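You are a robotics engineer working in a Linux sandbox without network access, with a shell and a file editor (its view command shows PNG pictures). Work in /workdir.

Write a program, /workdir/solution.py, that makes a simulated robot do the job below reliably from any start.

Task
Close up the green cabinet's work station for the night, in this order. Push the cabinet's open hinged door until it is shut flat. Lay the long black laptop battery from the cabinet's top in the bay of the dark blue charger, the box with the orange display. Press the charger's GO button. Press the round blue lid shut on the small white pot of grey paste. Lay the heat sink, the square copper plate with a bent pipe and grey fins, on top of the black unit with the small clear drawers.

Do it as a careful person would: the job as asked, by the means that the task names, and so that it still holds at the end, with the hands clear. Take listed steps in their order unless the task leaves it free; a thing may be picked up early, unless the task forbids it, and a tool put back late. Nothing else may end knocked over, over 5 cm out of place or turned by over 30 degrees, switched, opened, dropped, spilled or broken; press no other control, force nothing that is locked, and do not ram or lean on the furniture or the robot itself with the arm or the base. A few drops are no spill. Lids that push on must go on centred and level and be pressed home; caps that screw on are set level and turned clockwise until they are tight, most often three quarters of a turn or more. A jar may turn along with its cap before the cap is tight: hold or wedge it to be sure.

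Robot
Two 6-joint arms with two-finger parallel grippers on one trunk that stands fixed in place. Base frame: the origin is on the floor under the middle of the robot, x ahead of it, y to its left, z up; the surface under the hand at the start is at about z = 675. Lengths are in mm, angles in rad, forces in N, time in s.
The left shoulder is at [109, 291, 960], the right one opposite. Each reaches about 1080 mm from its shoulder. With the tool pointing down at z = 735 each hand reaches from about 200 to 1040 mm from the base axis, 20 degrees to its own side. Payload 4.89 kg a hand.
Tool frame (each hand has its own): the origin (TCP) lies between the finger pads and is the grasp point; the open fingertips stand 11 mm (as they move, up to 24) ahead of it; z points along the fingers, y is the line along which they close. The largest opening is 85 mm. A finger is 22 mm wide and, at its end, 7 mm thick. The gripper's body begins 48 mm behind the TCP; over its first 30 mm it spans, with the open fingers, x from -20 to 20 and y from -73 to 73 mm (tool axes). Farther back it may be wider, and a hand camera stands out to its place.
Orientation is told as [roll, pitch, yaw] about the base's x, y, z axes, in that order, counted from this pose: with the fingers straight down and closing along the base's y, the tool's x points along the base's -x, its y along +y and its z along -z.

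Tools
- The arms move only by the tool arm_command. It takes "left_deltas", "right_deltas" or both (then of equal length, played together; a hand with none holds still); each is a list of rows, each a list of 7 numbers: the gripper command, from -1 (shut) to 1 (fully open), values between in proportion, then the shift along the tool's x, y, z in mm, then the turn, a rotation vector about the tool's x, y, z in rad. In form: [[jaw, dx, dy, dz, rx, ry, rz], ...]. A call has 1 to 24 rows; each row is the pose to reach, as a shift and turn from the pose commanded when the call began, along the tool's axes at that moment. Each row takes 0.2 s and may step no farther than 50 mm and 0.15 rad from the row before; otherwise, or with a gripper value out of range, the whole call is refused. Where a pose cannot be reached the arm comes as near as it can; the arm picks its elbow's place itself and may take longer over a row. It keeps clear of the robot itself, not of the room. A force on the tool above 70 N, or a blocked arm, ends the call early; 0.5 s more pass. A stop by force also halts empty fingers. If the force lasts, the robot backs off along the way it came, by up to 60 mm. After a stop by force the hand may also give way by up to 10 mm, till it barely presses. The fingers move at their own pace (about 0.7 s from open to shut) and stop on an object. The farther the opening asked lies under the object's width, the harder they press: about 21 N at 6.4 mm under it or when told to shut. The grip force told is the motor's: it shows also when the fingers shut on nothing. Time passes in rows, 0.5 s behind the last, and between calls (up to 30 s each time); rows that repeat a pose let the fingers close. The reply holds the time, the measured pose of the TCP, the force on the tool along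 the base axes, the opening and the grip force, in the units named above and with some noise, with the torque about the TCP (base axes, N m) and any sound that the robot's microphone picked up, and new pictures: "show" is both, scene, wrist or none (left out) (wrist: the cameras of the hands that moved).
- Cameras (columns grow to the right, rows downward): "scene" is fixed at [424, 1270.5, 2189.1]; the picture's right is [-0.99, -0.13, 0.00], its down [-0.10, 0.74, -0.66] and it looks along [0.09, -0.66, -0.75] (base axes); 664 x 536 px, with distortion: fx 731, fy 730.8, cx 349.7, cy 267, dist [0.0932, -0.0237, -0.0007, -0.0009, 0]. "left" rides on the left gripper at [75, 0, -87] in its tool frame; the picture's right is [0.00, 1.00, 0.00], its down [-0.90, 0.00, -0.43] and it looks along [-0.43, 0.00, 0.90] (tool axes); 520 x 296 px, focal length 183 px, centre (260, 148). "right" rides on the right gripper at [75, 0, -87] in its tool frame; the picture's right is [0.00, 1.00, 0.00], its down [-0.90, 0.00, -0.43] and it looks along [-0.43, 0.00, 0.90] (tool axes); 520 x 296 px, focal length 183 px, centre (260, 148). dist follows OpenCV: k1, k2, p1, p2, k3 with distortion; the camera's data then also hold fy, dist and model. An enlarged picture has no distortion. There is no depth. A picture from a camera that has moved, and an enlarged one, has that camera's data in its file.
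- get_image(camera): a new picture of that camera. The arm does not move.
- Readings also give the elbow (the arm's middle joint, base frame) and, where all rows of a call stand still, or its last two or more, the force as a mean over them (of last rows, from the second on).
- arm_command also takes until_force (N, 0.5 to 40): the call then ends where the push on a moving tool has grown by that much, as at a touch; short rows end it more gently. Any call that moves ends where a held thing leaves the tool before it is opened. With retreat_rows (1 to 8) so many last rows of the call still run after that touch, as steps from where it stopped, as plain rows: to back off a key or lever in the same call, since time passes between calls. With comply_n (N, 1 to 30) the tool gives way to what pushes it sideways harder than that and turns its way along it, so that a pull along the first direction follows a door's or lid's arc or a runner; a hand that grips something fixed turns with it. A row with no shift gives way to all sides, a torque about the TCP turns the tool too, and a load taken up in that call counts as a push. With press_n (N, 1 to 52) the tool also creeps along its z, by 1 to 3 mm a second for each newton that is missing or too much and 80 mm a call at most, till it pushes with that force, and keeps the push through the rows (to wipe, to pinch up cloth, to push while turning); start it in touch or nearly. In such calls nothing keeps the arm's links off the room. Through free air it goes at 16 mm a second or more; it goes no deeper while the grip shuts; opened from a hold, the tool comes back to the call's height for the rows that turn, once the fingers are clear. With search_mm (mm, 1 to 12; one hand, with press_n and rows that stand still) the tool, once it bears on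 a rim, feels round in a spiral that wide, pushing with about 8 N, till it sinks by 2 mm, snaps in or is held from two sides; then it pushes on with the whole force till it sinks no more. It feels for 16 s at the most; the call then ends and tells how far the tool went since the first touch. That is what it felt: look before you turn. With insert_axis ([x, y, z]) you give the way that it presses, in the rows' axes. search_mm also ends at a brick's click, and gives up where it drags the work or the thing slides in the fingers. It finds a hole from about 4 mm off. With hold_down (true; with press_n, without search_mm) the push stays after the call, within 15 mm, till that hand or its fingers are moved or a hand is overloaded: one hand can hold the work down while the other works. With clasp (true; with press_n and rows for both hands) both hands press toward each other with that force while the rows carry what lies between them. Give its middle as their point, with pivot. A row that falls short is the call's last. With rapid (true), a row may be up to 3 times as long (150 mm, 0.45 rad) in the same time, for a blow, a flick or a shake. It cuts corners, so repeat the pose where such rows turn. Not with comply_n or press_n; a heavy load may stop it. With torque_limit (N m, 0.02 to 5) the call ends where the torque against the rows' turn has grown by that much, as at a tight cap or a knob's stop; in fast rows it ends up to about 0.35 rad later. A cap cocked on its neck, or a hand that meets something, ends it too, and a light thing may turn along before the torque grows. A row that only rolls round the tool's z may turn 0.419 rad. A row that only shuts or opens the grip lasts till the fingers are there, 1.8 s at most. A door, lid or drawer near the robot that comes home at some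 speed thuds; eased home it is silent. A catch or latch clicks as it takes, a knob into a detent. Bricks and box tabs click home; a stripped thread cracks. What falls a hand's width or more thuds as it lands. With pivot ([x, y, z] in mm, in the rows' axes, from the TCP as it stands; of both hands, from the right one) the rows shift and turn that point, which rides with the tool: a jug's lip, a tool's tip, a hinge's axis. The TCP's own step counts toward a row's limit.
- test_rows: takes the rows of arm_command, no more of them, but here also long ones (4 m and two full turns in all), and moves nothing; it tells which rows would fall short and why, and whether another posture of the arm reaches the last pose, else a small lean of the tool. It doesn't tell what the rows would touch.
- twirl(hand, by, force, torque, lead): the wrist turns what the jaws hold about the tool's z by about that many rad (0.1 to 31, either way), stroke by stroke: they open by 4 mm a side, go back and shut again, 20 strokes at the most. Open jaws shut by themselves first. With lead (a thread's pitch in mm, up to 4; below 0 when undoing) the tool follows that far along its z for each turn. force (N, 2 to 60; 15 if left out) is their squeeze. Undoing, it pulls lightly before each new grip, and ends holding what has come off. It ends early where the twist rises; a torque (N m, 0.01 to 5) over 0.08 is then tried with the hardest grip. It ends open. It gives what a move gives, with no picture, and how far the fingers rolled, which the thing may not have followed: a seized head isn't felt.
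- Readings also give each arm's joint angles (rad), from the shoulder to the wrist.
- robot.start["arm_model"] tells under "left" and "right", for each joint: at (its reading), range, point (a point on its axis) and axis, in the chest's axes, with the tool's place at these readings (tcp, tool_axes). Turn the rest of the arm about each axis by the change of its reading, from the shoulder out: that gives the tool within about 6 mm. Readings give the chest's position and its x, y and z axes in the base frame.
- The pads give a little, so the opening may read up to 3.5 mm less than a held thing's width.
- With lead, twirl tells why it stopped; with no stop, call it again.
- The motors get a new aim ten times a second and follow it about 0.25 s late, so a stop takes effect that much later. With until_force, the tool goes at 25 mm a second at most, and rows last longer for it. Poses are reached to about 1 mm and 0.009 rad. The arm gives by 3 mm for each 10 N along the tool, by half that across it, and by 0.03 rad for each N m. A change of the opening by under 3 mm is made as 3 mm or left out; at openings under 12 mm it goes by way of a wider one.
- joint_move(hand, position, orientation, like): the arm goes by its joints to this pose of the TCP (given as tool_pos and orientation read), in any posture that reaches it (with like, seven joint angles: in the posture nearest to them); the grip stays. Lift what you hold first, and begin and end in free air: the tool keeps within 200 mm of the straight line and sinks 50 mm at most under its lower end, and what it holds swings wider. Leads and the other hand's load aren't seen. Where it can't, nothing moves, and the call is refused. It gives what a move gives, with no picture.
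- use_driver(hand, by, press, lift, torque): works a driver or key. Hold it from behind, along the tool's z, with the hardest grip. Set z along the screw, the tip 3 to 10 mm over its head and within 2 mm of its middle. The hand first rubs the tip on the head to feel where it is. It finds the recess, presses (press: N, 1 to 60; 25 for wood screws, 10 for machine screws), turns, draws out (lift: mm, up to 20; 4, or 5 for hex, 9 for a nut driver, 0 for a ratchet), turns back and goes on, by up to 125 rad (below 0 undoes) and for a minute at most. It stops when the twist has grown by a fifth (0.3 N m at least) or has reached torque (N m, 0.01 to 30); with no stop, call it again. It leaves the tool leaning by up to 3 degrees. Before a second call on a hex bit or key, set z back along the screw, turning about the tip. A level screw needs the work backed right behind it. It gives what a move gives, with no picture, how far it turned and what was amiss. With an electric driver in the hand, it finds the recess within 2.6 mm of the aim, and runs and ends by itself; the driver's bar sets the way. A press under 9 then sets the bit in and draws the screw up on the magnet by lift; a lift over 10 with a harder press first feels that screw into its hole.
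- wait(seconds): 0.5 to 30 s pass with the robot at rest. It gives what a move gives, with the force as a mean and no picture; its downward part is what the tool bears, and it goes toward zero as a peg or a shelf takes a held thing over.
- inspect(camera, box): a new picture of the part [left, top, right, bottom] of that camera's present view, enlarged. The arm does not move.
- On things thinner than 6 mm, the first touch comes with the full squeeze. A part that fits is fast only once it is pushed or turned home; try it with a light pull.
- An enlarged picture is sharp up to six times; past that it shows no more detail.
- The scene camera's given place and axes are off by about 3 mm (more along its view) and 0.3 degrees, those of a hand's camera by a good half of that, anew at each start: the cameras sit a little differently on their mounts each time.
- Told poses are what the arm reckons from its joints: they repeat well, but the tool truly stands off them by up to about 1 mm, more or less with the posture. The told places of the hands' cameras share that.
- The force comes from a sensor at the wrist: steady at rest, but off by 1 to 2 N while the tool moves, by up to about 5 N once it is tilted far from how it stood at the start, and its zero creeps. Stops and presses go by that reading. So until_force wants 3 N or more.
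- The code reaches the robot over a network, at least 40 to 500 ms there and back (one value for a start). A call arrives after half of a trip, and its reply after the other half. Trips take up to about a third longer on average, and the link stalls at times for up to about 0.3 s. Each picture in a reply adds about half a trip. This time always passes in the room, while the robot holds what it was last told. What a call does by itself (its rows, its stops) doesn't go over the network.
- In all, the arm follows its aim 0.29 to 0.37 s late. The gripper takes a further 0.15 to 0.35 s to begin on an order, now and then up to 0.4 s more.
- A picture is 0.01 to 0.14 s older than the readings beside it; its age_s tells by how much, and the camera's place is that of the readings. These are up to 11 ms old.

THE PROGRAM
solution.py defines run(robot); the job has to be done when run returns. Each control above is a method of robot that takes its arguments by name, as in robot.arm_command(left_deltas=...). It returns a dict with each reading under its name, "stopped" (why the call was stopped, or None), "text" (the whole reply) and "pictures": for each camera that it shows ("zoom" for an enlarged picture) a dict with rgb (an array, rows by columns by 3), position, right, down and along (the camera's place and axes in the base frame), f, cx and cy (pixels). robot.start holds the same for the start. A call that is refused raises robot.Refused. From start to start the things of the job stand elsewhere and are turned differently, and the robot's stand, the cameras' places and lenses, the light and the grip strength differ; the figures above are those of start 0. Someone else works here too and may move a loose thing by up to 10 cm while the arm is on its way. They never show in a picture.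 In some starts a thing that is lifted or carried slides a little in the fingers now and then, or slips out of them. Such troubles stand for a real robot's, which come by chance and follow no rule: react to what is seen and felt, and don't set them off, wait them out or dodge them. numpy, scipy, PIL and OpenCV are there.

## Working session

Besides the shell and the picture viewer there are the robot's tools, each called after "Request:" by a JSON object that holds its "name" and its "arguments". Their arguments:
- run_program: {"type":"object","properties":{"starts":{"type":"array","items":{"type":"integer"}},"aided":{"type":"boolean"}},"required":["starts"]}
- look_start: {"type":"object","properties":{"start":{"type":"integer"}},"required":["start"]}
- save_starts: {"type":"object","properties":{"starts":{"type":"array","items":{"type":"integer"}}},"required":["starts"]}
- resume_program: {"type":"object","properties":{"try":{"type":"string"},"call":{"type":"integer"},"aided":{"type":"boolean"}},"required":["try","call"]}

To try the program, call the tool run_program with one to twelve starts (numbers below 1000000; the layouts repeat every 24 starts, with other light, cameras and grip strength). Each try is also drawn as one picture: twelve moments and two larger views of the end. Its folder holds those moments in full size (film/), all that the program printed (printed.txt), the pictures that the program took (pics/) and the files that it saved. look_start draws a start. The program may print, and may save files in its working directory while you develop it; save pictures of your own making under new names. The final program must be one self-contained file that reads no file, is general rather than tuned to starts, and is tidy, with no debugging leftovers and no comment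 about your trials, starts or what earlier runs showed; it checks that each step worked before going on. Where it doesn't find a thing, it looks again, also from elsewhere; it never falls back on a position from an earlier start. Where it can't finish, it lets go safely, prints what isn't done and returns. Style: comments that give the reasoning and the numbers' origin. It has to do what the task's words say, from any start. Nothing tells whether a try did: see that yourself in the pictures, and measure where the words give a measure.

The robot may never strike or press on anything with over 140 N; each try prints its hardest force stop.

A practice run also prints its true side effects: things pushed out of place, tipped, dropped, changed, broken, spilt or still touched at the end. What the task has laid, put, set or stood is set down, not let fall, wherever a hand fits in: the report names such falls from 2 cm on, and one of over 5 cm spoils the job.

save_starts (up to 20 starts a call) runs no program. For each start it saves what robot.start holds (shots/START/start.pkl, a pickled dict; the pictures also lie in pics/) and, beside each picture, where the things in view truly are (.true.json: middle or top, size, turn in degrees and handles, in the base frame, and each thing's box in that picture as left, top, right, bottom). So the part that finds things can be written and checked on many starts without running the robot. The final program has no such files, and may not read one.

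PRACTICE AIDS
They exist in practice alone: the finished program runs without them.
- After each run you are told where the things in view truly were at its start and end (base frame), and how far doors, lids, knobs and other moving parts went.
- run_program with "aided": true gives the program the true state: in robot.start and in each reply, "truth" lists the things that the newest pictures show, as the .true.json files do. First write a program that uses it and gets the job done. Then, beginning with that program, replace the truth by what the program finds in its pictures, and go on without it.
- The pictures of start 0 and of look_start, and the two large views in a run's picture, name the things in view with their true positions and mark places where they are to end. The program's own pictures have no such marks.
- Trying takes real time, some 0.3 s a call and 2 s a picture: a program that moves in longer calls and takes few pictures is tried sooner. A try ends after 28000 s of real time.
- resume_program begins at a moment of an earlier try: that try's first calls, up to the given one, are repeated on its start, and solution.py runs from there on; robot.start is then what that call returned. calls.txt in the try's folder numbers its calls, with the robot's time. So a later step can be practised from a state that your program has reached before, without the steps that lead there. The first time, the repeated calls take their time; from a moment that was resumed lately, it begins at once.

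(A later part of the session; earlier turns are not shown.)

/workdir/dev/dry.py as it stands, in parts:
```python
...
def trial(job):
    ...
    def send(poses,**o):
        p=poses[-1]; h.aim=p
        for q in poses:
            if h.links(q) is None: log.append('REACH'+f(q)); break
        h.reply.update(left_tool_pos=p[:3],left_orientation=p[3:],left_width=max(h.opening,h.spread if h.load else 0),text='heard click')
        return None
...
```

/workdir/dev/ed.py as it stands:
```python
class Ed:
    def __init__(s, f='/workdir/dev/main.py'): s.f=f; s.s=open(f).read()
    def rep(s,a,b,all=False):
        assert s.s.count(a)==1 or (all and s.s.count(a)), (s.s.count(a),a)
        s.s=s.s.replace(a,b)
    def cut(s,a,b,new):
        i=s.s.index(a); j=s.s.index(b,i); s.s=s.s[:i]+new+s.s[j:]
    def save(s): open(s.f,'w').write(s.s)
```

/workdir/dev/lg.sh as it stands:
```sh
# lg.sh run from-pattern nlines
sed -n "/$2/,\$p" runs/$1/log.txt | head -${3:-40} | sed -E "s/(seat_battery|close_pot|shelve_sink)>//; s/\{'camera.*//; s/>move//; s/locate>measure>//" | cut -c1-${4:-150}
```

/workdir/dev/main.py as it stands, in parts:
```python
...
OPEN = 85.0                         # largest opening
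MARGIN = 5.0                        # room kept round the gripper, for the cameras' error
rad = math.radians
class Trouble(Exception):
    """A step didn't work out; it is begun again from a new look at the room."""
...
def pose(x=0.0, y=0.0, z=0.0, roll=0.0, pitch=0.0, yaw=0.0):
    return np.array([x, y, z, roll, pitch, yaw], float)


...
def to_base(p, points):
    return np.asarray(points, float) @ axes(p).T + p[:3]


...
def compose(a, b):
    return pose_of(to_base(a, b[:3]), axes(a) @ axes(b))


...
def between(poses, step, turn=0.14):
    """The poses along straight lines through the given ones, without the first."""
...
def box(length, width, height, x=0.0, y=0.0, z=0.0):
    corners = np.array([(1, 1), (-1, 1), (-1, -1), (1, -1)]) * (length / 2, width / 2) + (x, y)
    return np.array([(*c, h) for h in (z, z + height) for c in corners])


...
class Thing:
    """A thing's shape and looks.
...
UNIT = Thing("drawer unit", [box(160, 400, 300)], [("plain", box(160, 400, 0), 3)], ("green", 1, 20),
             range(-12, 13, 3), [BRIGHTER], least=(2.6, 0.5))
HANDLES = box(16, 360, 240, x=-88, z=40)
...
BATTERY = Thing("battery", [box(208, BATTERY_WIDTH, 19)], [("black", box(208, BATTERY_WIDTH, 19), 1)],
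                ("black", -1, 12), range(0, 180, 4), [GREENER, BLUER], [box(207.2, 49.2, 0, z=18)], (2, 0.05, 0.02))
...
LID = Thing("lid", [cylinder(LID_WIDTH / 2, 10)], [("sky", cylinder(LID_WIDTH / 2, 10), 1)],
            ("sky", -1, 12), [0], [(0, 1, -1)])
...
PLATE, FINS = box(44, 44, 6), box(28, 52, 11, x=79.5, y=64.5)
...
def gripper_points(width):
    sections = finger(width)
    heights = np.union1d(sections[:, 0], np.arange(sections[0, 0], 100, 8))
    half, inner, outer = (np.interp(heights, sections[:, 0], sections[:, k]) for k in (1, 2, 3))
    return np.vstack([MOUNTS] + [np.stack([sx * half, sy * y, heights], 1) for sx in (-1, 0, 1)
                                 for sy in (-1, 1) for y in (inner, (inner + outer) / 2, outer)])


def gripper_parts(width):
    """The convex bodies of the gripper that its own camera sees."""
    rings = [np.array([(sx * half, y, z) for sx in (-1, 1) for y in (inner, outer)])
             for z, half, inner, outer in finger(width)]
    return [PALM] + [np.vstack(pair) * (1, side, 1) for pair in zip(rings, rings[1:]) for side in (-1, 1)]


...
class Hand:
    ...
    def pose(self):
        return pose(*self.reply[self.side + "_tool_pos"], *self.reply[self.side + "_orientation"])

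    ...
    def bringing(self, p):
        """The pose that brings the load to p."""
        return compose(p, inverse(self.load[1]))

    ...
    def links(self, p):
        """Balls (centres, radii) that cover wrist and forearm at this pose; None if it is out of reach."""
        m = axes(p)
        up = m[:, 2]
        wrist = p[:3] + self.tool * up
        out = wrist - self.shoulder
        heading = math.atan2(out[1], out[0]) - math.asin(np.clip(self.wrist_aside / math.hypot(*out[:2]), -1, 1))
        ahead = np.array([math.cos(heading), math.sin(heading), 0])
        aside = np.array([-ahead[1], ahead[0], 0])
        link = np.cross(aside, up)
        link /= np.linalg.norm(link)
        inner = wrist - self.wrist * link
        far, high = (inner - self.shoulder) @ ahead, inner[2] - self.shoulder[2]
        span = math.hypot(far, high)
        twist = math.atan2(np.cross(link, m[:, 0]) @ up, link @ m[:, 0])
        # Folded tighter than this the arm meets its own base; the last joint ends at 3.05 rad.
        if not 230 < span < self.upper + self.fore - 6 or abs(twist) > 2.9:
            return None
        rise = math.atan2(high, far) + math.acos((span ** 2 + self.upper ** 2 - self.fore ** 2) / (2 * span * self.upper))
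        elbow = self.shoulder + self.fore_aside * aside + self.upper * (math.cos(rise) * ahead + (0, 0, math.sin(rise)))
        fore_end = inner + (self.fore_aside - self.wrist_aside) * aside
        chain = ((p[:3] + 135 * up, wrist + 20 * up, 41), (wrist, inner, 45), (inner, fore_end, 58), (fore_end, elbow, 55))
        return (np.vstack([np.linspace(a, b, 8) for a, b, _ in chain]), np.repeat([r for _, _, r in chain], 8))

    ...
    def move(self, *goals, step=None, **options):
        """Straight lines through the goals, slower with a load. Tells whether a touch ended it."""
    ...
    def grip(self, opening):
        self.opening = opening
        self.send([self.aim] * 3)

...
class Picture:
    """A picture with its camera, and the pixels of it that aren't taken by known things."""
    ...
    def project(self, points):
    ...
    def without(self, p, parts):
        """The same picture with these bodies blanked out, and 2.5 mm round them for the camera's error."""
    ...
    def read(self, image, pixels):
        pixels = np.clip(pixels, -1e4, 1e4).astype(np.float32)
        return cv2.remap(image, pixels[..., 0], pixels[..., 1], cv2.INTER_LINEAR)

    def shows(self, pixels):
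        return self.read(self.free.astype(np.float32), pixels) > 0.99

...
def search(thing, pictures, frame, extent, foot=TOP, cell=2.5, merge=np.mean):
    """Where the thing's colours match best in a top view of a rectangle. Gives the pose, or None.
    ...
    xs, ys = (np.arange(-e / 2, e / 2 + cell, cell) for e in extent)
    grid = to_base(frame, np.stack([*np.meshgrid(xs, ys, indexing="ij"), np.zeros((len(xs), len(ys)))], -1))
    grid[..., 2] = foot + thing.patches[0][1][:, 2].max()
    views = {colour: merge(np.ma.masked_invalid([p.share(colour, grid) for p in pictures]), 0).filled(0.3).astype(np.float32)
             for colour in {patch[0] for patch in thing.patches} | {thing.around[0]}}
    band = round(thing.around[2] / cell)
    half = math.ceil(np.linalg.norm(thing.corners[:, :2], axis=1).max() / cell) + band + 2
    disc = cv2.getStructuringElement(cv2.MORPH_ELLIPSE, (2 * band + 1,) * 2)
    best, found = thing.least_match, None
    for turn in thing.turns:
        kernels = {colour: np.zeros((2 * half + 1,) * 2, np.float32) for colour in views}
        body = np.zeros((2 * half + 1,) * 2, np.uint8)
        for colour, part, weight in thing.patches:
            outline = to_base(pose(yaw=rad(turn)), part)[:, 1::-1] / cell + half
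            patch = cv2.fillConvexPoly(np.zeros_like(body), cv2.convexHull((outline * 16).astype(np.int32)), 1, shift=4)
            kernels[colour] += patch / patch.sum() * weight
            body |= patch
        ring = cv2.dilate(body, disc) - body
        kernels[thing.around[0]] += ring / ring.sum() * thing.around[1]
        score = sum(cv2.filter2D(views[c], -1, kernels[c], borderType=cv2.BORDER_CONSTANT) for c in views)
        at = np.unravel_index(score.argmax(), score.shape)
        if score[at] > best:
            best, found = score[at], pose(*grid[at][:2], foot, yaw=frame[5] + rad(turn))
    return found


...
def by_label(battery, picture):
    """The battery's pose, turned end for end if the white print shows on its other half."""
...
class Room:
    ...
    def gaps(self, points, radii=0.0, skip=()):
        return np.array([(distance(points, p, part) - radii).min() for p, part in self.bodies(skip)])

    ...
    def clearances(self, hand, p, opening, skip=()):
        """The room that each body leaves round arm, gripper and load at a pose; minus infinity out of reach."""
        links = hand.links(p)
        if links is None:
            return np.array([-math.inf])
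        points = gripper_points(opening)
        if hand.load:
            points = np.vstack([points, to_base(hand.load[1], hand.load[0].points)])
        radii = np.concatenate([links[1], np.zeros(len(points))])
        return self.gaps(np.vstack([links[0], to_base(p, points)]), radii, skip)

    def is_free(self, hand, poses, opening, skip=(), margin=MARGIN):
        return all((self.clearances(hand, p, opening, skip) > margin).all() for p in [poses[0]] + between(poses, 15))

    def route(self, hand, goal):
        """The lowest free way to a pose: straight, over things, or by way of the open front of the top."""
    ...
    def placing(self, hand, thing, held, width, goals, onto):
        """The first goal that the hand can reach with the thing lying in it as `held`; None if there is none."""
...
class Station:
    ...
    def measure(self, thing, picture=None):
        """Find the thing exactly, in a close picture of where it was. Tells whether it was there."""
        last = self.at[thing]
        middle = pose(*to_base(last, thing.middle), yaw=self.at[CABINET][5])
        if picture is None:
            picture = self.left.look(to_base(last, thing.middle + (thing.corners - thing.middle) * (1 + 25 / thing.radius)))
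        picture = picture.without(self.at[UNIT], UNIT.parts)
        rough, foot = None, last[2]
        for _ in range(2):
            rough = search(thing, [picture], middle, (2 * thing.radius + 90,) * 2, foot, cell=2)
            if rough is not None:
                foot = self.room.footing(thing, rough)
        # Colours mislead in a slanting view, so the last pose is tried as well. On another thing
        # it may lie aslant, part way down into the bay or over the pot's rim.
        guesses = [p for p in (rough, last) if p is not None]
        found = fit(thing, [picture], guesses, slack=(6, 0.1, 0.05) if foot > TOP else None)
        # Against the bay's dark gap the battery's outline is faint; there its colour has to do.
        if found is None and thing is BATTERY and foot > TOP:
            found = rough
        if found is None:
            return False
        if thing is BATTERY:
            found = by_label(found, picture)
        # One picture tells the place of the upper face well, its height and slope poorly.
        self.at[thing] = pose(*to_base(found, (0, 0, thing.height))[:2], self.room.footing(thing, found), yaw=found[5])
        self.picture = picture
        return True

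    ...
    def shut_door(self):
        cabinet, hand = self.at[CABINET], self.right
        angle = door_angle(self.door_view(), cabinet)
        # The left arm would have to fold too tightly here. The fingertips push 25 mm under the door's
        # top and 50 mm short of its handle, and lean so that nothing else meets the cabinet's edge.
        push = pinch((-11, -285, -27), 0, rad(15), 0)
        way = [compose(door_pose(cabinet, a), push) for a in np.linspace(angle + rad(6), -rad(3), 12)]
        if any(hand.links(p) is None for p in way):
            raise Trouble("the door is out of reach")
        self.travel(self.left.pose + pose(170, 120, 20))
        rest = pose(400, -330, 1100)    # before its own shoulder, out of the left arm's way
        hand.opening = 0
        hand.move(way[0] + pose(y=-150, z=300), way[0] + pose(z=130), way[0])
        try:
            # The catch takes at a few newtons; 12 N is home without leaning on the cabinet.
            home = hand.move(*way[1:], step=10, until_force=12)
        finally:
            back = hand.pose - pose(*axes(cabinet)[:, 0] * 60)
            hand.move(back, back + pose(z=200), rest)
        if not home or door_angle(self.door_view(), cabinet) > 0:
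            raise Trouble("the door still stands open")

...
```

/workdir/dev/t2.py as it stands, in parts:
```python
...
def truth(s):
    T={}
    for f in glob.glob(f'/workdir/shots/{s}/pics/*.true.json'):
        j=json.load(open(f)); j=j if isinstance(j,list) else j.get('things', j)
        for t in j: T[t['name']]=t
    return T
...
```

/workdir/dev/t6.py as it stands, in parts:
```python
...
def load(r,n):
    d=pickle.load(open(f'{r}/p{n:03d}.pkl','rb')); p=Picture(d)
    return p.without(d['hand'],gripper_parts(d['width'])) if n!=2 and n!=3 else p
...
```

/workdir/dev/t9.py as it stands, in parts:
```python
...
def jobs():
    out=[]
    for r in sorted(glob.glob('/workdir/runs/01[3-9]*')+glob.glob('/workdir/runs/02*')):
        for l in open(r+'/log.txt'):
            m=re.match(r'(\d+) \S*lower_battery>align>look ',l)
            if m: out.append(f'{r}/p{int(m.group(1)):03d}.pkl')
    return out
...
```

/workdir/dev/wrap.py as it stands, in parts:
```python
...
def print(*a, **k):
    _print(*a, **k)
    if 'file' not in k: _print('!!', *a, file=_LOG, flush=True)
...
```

```bash
cd /workdir && cat > dev/t11.py <<'E'
# the label test on all pictures in which the battery was measured on the top
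import sys,pickle,glob,re; sys.path.insert(0,'/workdir/dev')
import numpy as np, main as M
from multiprocessing import Pool
from main import *
def jobs():
    out=[]
    for r in sorted(glob.glob('/workdir/runs/01[4-9]*')+glob.glob('/workdir/runs/02*')):
        L=open(r+'/log.txt').read().split('\n'); n=None
        for l in L:
            m=re.match(r'(\d+) (\S*look) ',l)
            if m: n,who=int(m.group(1)),m.group(2)
            m=re.match(r' +fit battery \[([^]]*)\] err .* yaw (\S+)',l)
            if m and ('measure' in who or 'lift' in who):
                p=np.array(m.group(1).split(),float); p[3:]=np.radians(p[3:])
                if p[2]<690 or 'lift' in who: out.append((f'{r}/p{n:03d}.pkl',p,float(m.group(2)),'lift' if 'lift' in who else 'locate' if 'locate' in who else 'hover'))
    return out
def one(j):
    f,p,yaw,kind=j; d=pickle.load(open(f,'rb'))
    pic=Picture(d).without(d['hand'],gripper_parts(d['width'])).without(d['at']['drawer unit'],UNIT.parts)
    if np.cos(p[5]-rad(yaw))<0: p=compose(p,pose(yaw=np.pi))
    half = np.array([[(x, y, BATTERY.height) for x in range(15, 96)] for y in range(-17, 18)]); c=[]
    for side in (1,-1):
        px=pic.project(to_base(p,half*(side,1,1))); t=pic.read(pic.tones,px)[pic.shows(px)]
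        c+=[len(t),np.ptp(np.percentile(t.mean(1),(50,98))) if len(t)>300 else np.nan]
    return f[14:],kind,c
if __name__=='__main__':
    R=Pool().map(one,jobs()); pickle.dump(R,open('/tmp/lab.pkl','wb'))
    for kind in ('locate','hover','lift'):
        C=np.array([c for f,k,c in R if k==kind]); print(kind,len(C),'plain',np.nanpercentile(C[:,1],(0,50,90,100)).round(),'label',np.nanpercentile(C[:,3],(0,10,50,100)).round())
    for f,k,c in R:
        a,b=np.nan_to_num([c[1],c[3]],nan=30)
        if a>b-10: print(f,k,np.round(c))
E
python dev/t11.py; python dev/show.py /tmp/a.png 3 1.0 'runs/019_start51/p022.pkl!' 'runs/019_start51/p035.pkl!' 'runs/019_start51/p037.pkl!'
```

```text
locate 96 plain [  2.   6.   8. 101.] label [18. 54. 63. 82.]
hover 97 plain [ 2.  6.  9. 75.] label [44. 60. 68. 79.]
lift 51 plain [ 6. 10. 14. 20.] label [40. 55. 85. 93.]
014_start3/p022.pkl locate [2835.  101. 2835.   55.]
014_start3/p025.pkl hover [2835.   70. 2835.   67.]
014_start3/p035.pkl locate [2835.   83. 2835.   68.]
014_start3/p037.pkl hover [2835.   69. 2835.   68.]
019_start51/p022.pkl locate [2835.   96. 2794.   54.]
019_start51/p025.pkl hover [2835.   70. 2835.   69.]
019_start51/p035.pkl locate [2835.   84. 2835.   70.]
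019_start51/p037.pkl hover [2835.   75. 2835.   69.]
```

View /tmp/a.png

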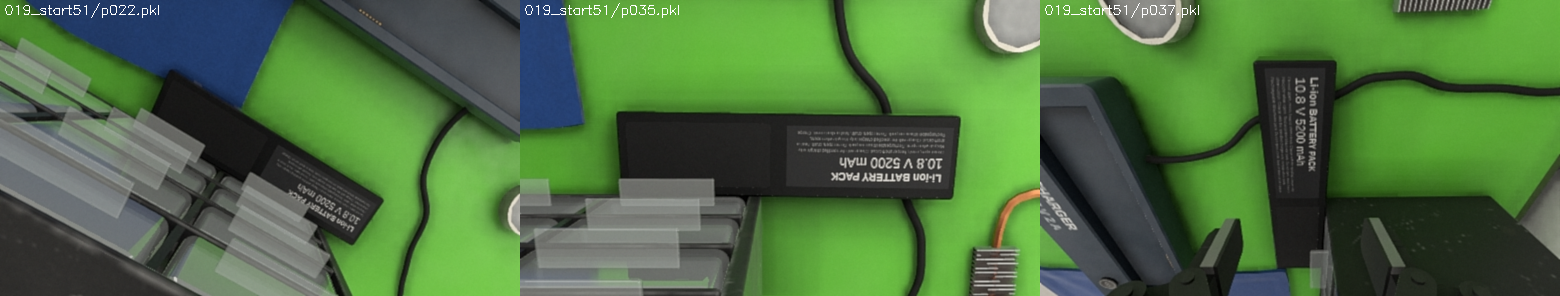

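```bash
cd /workdir && python - <<'E'
import sys; sys.path.insert(0,'dev')
from ed import Ed
e=Ed()
e.rep('''"""Balls (centres, radii) that cover wrist and forearm at this pose; None if it is out of reach."""''','''"""Centres and radii of balls that cover wrist and forearm at this pose, and the reach that is to spare."""''')
e.cut('''        # Folded tighter than this''','''        elbow = self.shoulder''','''        # Folded tighter than 225 mm the arm meets its own base; the last joint ends at 3.05 rad.
        spare = min(span - 225, self.upper + self.fore - 3 - span, 100 * (2.95 - abs(twist)))
        bend = (span ** 2 + self.upper ** 2 - self.fore ** 2) / (2 * span * self.upper)
        rise = math.atan2(high, far) + math.acos(np.clip(bend, -1, 1))
''')
e.rep('''        return (np.vstack([np.linspace(a, b, 8) for a, b, _ in chain]), np.repeat([r for _, _, r in chain], 8))''',
'''        return np.vstack([np.linspace(a, b, 8) for a, b, _ in chain]), np.repeat([r for _, _, r in chain], 8), spare''')
e.cut('''        """The room that each body leaves round arm''','''    def is_free''','''        """The room that each body leaves round arm, gripper and load at a pose, and the reach that is to spare."""
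        centres, radii, spare = hand.links(p)
        points = gripper_points(opening)
        if hand.load:
            points = np.vstack([points, to_base(hand.load[1], hand.load[0].points)])
        return np.append(self.gaps(np.vstack([centres, to_base(p, points)]), np.pad(radii, (0, len(points))), skip), spare)

''')
e.rep("if any(hand.links(p) is None for p in way):","if any(hand.links(p)[2] < MARGIN for p in way):")
e.rep('''            found = by_label(found, picture)
''','''            # The drawers' clear handles, where they hang over it, would pass for print.
            found = by_label(found, picture.without(self.at[UNIT], [HANDLES]))
''')
e.save()
E
sed -i "s/.without(d\['at'\]\['drawer unit'\],UNIT.parts)/.without(d['at']['drawer unit'],UNIT.parts+[HANDLES])/" dev/t11.py; sed -i "s/h.links(q) is None/h.links(q)[2]<-1/" dev/dry.py; python dev/t11.py; python - <<'E'
from PIL import Image
import glob
im=Image.open('/workdir/runs/019_start61/film.png'); print(im.size); w,h=im.size; im.crop((0,int(h*0.55),w,h)).save('/tmp/a.png')
E
sed -n '/lower_battery>align>look/,/press_go/p' runs/019_start61/log.txt | grep -v "^      search" | sed -E "s/(seat_battery|close_pot|shelve_sink)>//; s/\{'camera.*//; s/>move//; s/locate>measure>//; s/lower_battery>//; s/^[0-9]+ [0-9.]+ //; s/ yaw -?[0-9.]+//" | cut -c1-120 | head -18
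```

```text
locate 96 plain [ 2.  6.  8. 11.] label [18. 53. 63. 82.]
hover 97 plain [ 2.  5.  9. 16.] label [44. 60. 68. 79.]
lift 51 plain [ 6. 10. 14. 20.] label [40. 55. 85. 93.]
(1280, 1000)
47 align>look inspect 
      fit battery [653.9 210.7 719.4 -0.1 0.1 -89.8] err [ 0.9 -0.3 -2.1] tilt 1
      fit charger [638.8 149.5 675.0 -0.0 0.0 0.3] err [ 1.8 -0.5  0. ] tilt 0
lower_battery 3 [653.0 157.5 750.8 0.1 -20.3 -89.6] F [0.4, 0.2, -2.9] w 50.0 37.5 
feel 6 [653.0 157.2 728.7 0.1 -20.2 -89.6] F [-0.4, -0.1, -3.0] w 50.0 37.6 TOUCH
slide 1 [652.7 157.4 729.9 0.1 -20.3 -89.6] F [0.1, -0.1, -3.3] w 50.0 37.3 
slide>feel 6 [653.1 169.5 730.1 0.1 -20.2 -89.6] F [0.1, 0.1, -3.3] w 50.0 37.9 TOUCH
feel 4 [653.1 169.4 728.3 -0.1 -19.3 -89.5] F [-0.1, -0.4, -1.3] w 50.0 37.3 TOUCH
leave_in_bay>grip 3 [653.2 169.6 728.4 -0.1 -19.4 -89.6] F [0.0, -0.5, 0.1] w 58.5 0.1 
leave_in_bay 3 [660.1 169.6 728.9 -0.2 -19.4 -89.6] F [-2.4, -0.6, 0.6] w 58.8 1.2 
leave_in_bay 5 [647.1 169.0 729.1 0.0 -19.3 -89.6] F [3.1, 0.8, -1.2] w 58.8 1.5 
leave_in_bay 3 [653.2 169.2 728.9 -0.1 -19.4 -89.6] F [0.0, 0.1, -0.3] w 58.5 0.1 
leave_in_bay 1 [653.2 169.3 773.9 0.0 -19.3 -89.6] F [-0.2, -0.5, 0.1] w 58.5 0.1 
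locate>travel 15 [681.0 149.6 876.5 0.0 5.1 0.0] F [-0.2, 0.2, 0.1] w 58.5 0.1 
locate>travel>grip 3 [681.0 149.6 876.4 0.0 5.1 0.0] F [-0.2, 0.2, -0.1] w 85.3 0.1 
60 look inspect 
      fit charger [638.4 153.2 673.8 -0.0 0.0 0.2] err [ 1.4  0.2 -1.2] tilt 0
      fit battery [656.9 152.5 721.5 -0.0 -0.5 90.5] err [ 4.9 -0.5 28. ] tilt 0
```

View /tmp/a.png

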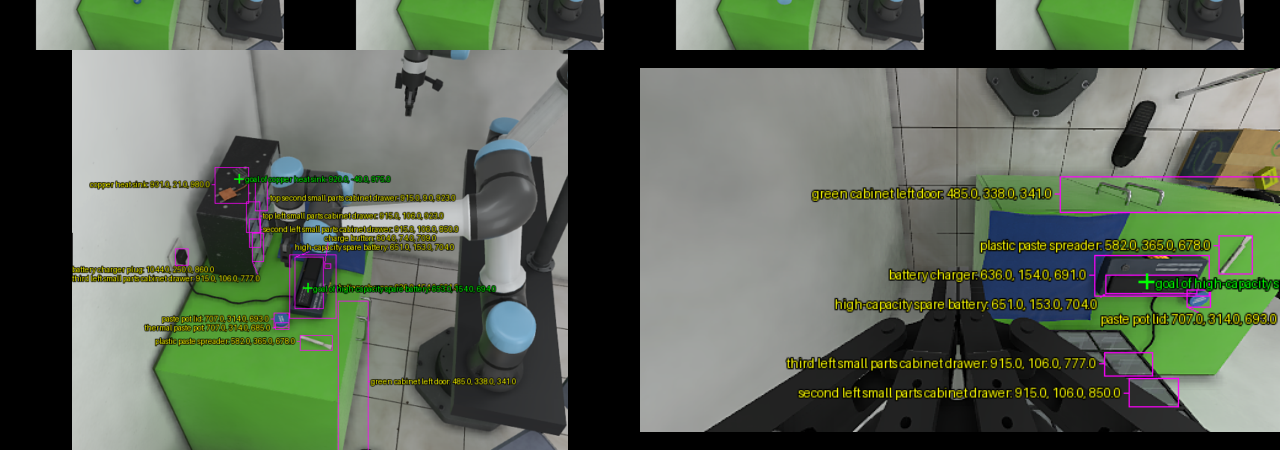

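```bash
cd /workdir && python - <<'E'
import sys; sys.path.insert(0,'dev')
from t2 import *
T=truth(0)
for k in T:
    if 'cabinet top' in k or 'heat' in k or 'pot' in k or k=='small parts cabinet': print(T[k])
E
time python dev/dry.py 0 1 v | cut -c1-250 | awk '{printf "%s | ", $0}'
```

```text
{'name': 'thermal paste pot', 'centre': [724.0, 321.0, 685.0], 'size': [44.0, 44.0, 20.0], 'yaw': -137.0, 'tilt': 0, 'foot_top_z': [675.0, 695.0], 'box': [216, 145, 230, 159]}
{'name': 'copper heat sink', 'centre': [836.0, 339.0, 680.0], 'size': [130.0, 115.0, 12.0], 'yaw': 88.0, 'tilt': 0, 'foot_top_z': [674.0, 686.0], 'box': [214, 165, 249, 191]}
{'name': 'small parts cabinet top', 'top': [920.0, -40.0, 975.0], 'size': [388.0, 148.0], 'yaw': -90.0}
(0, 0) None b50/20 b50/10 l49/0 h28/25 3s | (1, 0) None b50/20 b50/10 l49/0 h44/25 4s | (2, 0) None b50/20 b50/10 l49/0 h28/25 4s | (3, 0) None b50/20 b50/10 l49/0 h28/25 4s | (4, 0) None b50/20 b50/10 l49/0 h44/25 4s | (5, 0) None b50/20 b50/10 l49/0 h28/25 4s | (6, 0) None b50/20 b50/10 l49/0 h28/25 4s | (7, 0) None b50/20 b50/10 l49/0 h28/25 3s | (8, 0) None b50/20 b50/10 l49/0 h44/25 3s | (9, 0) None b50/20 b50/10 l49/0 h28/35 4s | (10, 0) None b50/35 b50/10 l49/0 h44/25 4s | (11, 0) None b50/20 b50/10 l49/0 h28/25 3s | (12, 0) None drag b50/35 b50/20 l49/0 h28/25 4s | (13, 0) None b50/35 b50/10 l49/0 h28/25 4s | (14, 0) None b50/20 b50/10 l49/0 h28/25 3s | (15, 0) None b50/20 b50/10 l49/0 h44/25 4s | (16, 0) None b50/20 b50/10 l49/0 h28/25 4s | (17, 0) None b50/20 b50/10 l49/0 h28/25 3s | (18, 0) None b50/0 l49/0 h28/35 3s | (19, 0) None b50/35 b50/10 l49/0 h28/25 4s | (20, 0) None b50/20 l49/0 h28/35 3s | (21, 0) None b50/20 b50/10 l49/0 h28/25 4s | (22, 0) None b50/35 b50/10 l49/0 h28/25 4s | (23, 0) None b50/20 b50/10 l49/0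 h28/35 4s | 24 | 
real	0m44.863s
user	1m26.439s
sys	0m0.116s
```

```bash
cd /workdir && python - <<'E'
import sys; sys.path.insert(0,'dev')
from ed import Ed
e=Ed()
e.rep('''PLATE, FINS = box(44, 44, 6), box(28, 52, 11, x=79.5, y=64.5)
SINK = Thing("heat sink", [PLATE, FINS],''','''PLATE, TABS, FINS = box(44, 44, 6), box(73, 8, 4), box(28, 52, 11, x=79.5, y=64.5)
SINK = Thing("heat sink", [PLATE, TABS, FINS],''')
e.save()
E
cat > dev/t12.py <<'E'
import sys,pickle,glob,re,inspect; sys.path.insert(0,'/workdir/dev')
import numpy as np, main as M
from main import *
exec(inspect.getsource(M.search).replace('thing.least_match','-9').replace('return found','return best'))
out=[];fs=[]
for r in sorted(glob.glob('/workdir/runs/01[89]*')+glob.glob('/workdir/runs/02*')):
    for l in open(r+'/log.txt'):
        m=re.match(r'(\d+) \S*sink_is_shelved>overview>look ',l)
        if m:
            f=f'{r}/p{int(m.group(1)):03d}.pkl'; d=pickle.load(open(f,'rb')); fs.append(f)
            pic=Picture(d).without(d['hand'],gripper_parts(d['width']))
            out.append((r[-2:],round(float(search(SINK,[pic],d['at']['drawer unit'],UNIT.corners[0,:2]*2,975)),2)))
print(out); open('/tmp/fs','w').write(' '.join(f+'!' for f in fs[:6]))
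E
python dev/t12.py; python dev/show.py /tmp/a.png 3 1.0 $(cat /tmp/fs)
```

```text
[('32', 0.62), ('34', 0.6), ('39', 0.64), ('42', 0.65), ('43', 0.65), ('44', 0.65), ('46', 0.65), ('47', 0.65), ('48', 0.64), ('50', 0.65), ('51', 0.65), ('53', 0.65), ('54', 0.65), ('55', 0.63), ('58', 0.62), ('60', 0.64), ('61', 0.65)]
```

View /tmp/a.png

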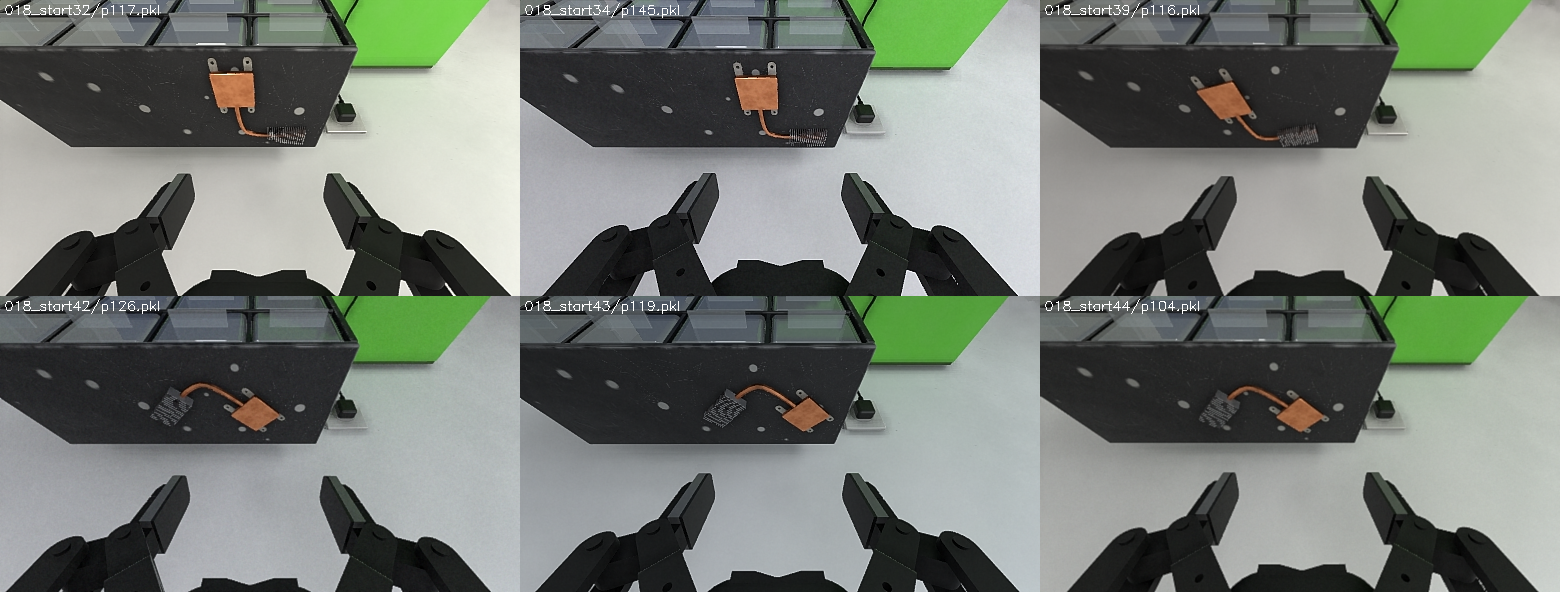

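```bash
cd /workdir && sed -i 's/box(73, 8, 4)/box(73, 40, 3)/' dev/main.py && cat > dev/e7.py <<'E'
# fault injection: each load is let fall once, somewhere on its way
_done=set(); _carry=Station.carry
def _drop(self,goals,onto):
    hand=self.left; thing,held=hand.load
    if thing in _done: return _carry(self,goals,onto)
    _done.add(thing); rng=np.random.default_rng(int(abs(self.robot.start['pictures']['scene']['position'][0])*10)+len(_done))
    load,hand.load=hand.load,None; goal,so=self.room.placing(hand,thing,held,hand.width,goals,onto); hand.load=load
    way=self.room.route(hand,so)
    if thing is not SINK: way.append(hand.bringing(compose(self.at[onto],goal.pose))+pose(z=goal.standoff[2]))
    path=between([hand.aim,*way],3)
    if thing is SINK: path=[p for p in path[:next(k for k,p in enumerate(path) if p[2]>hand.aim[2]+45)]]
    u=rng.uniform(0.3,0.95) if thing is not LID else rng.uniform(0.65,1)
    k=int(u*len(path)); hand.move(*path[:k:6],path[k])
    hand.load=None; hand.grip(min(hand.width+10,OPEN))
    raise Trouble(f'TEST drop of the {thing.name} at {u:.2f}')
Station.carry=_drop
E
cat dev/main.py dev/wrap.py dev/e7.py > solution.py; python -c "import solution"
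```

```text
(no output)
```

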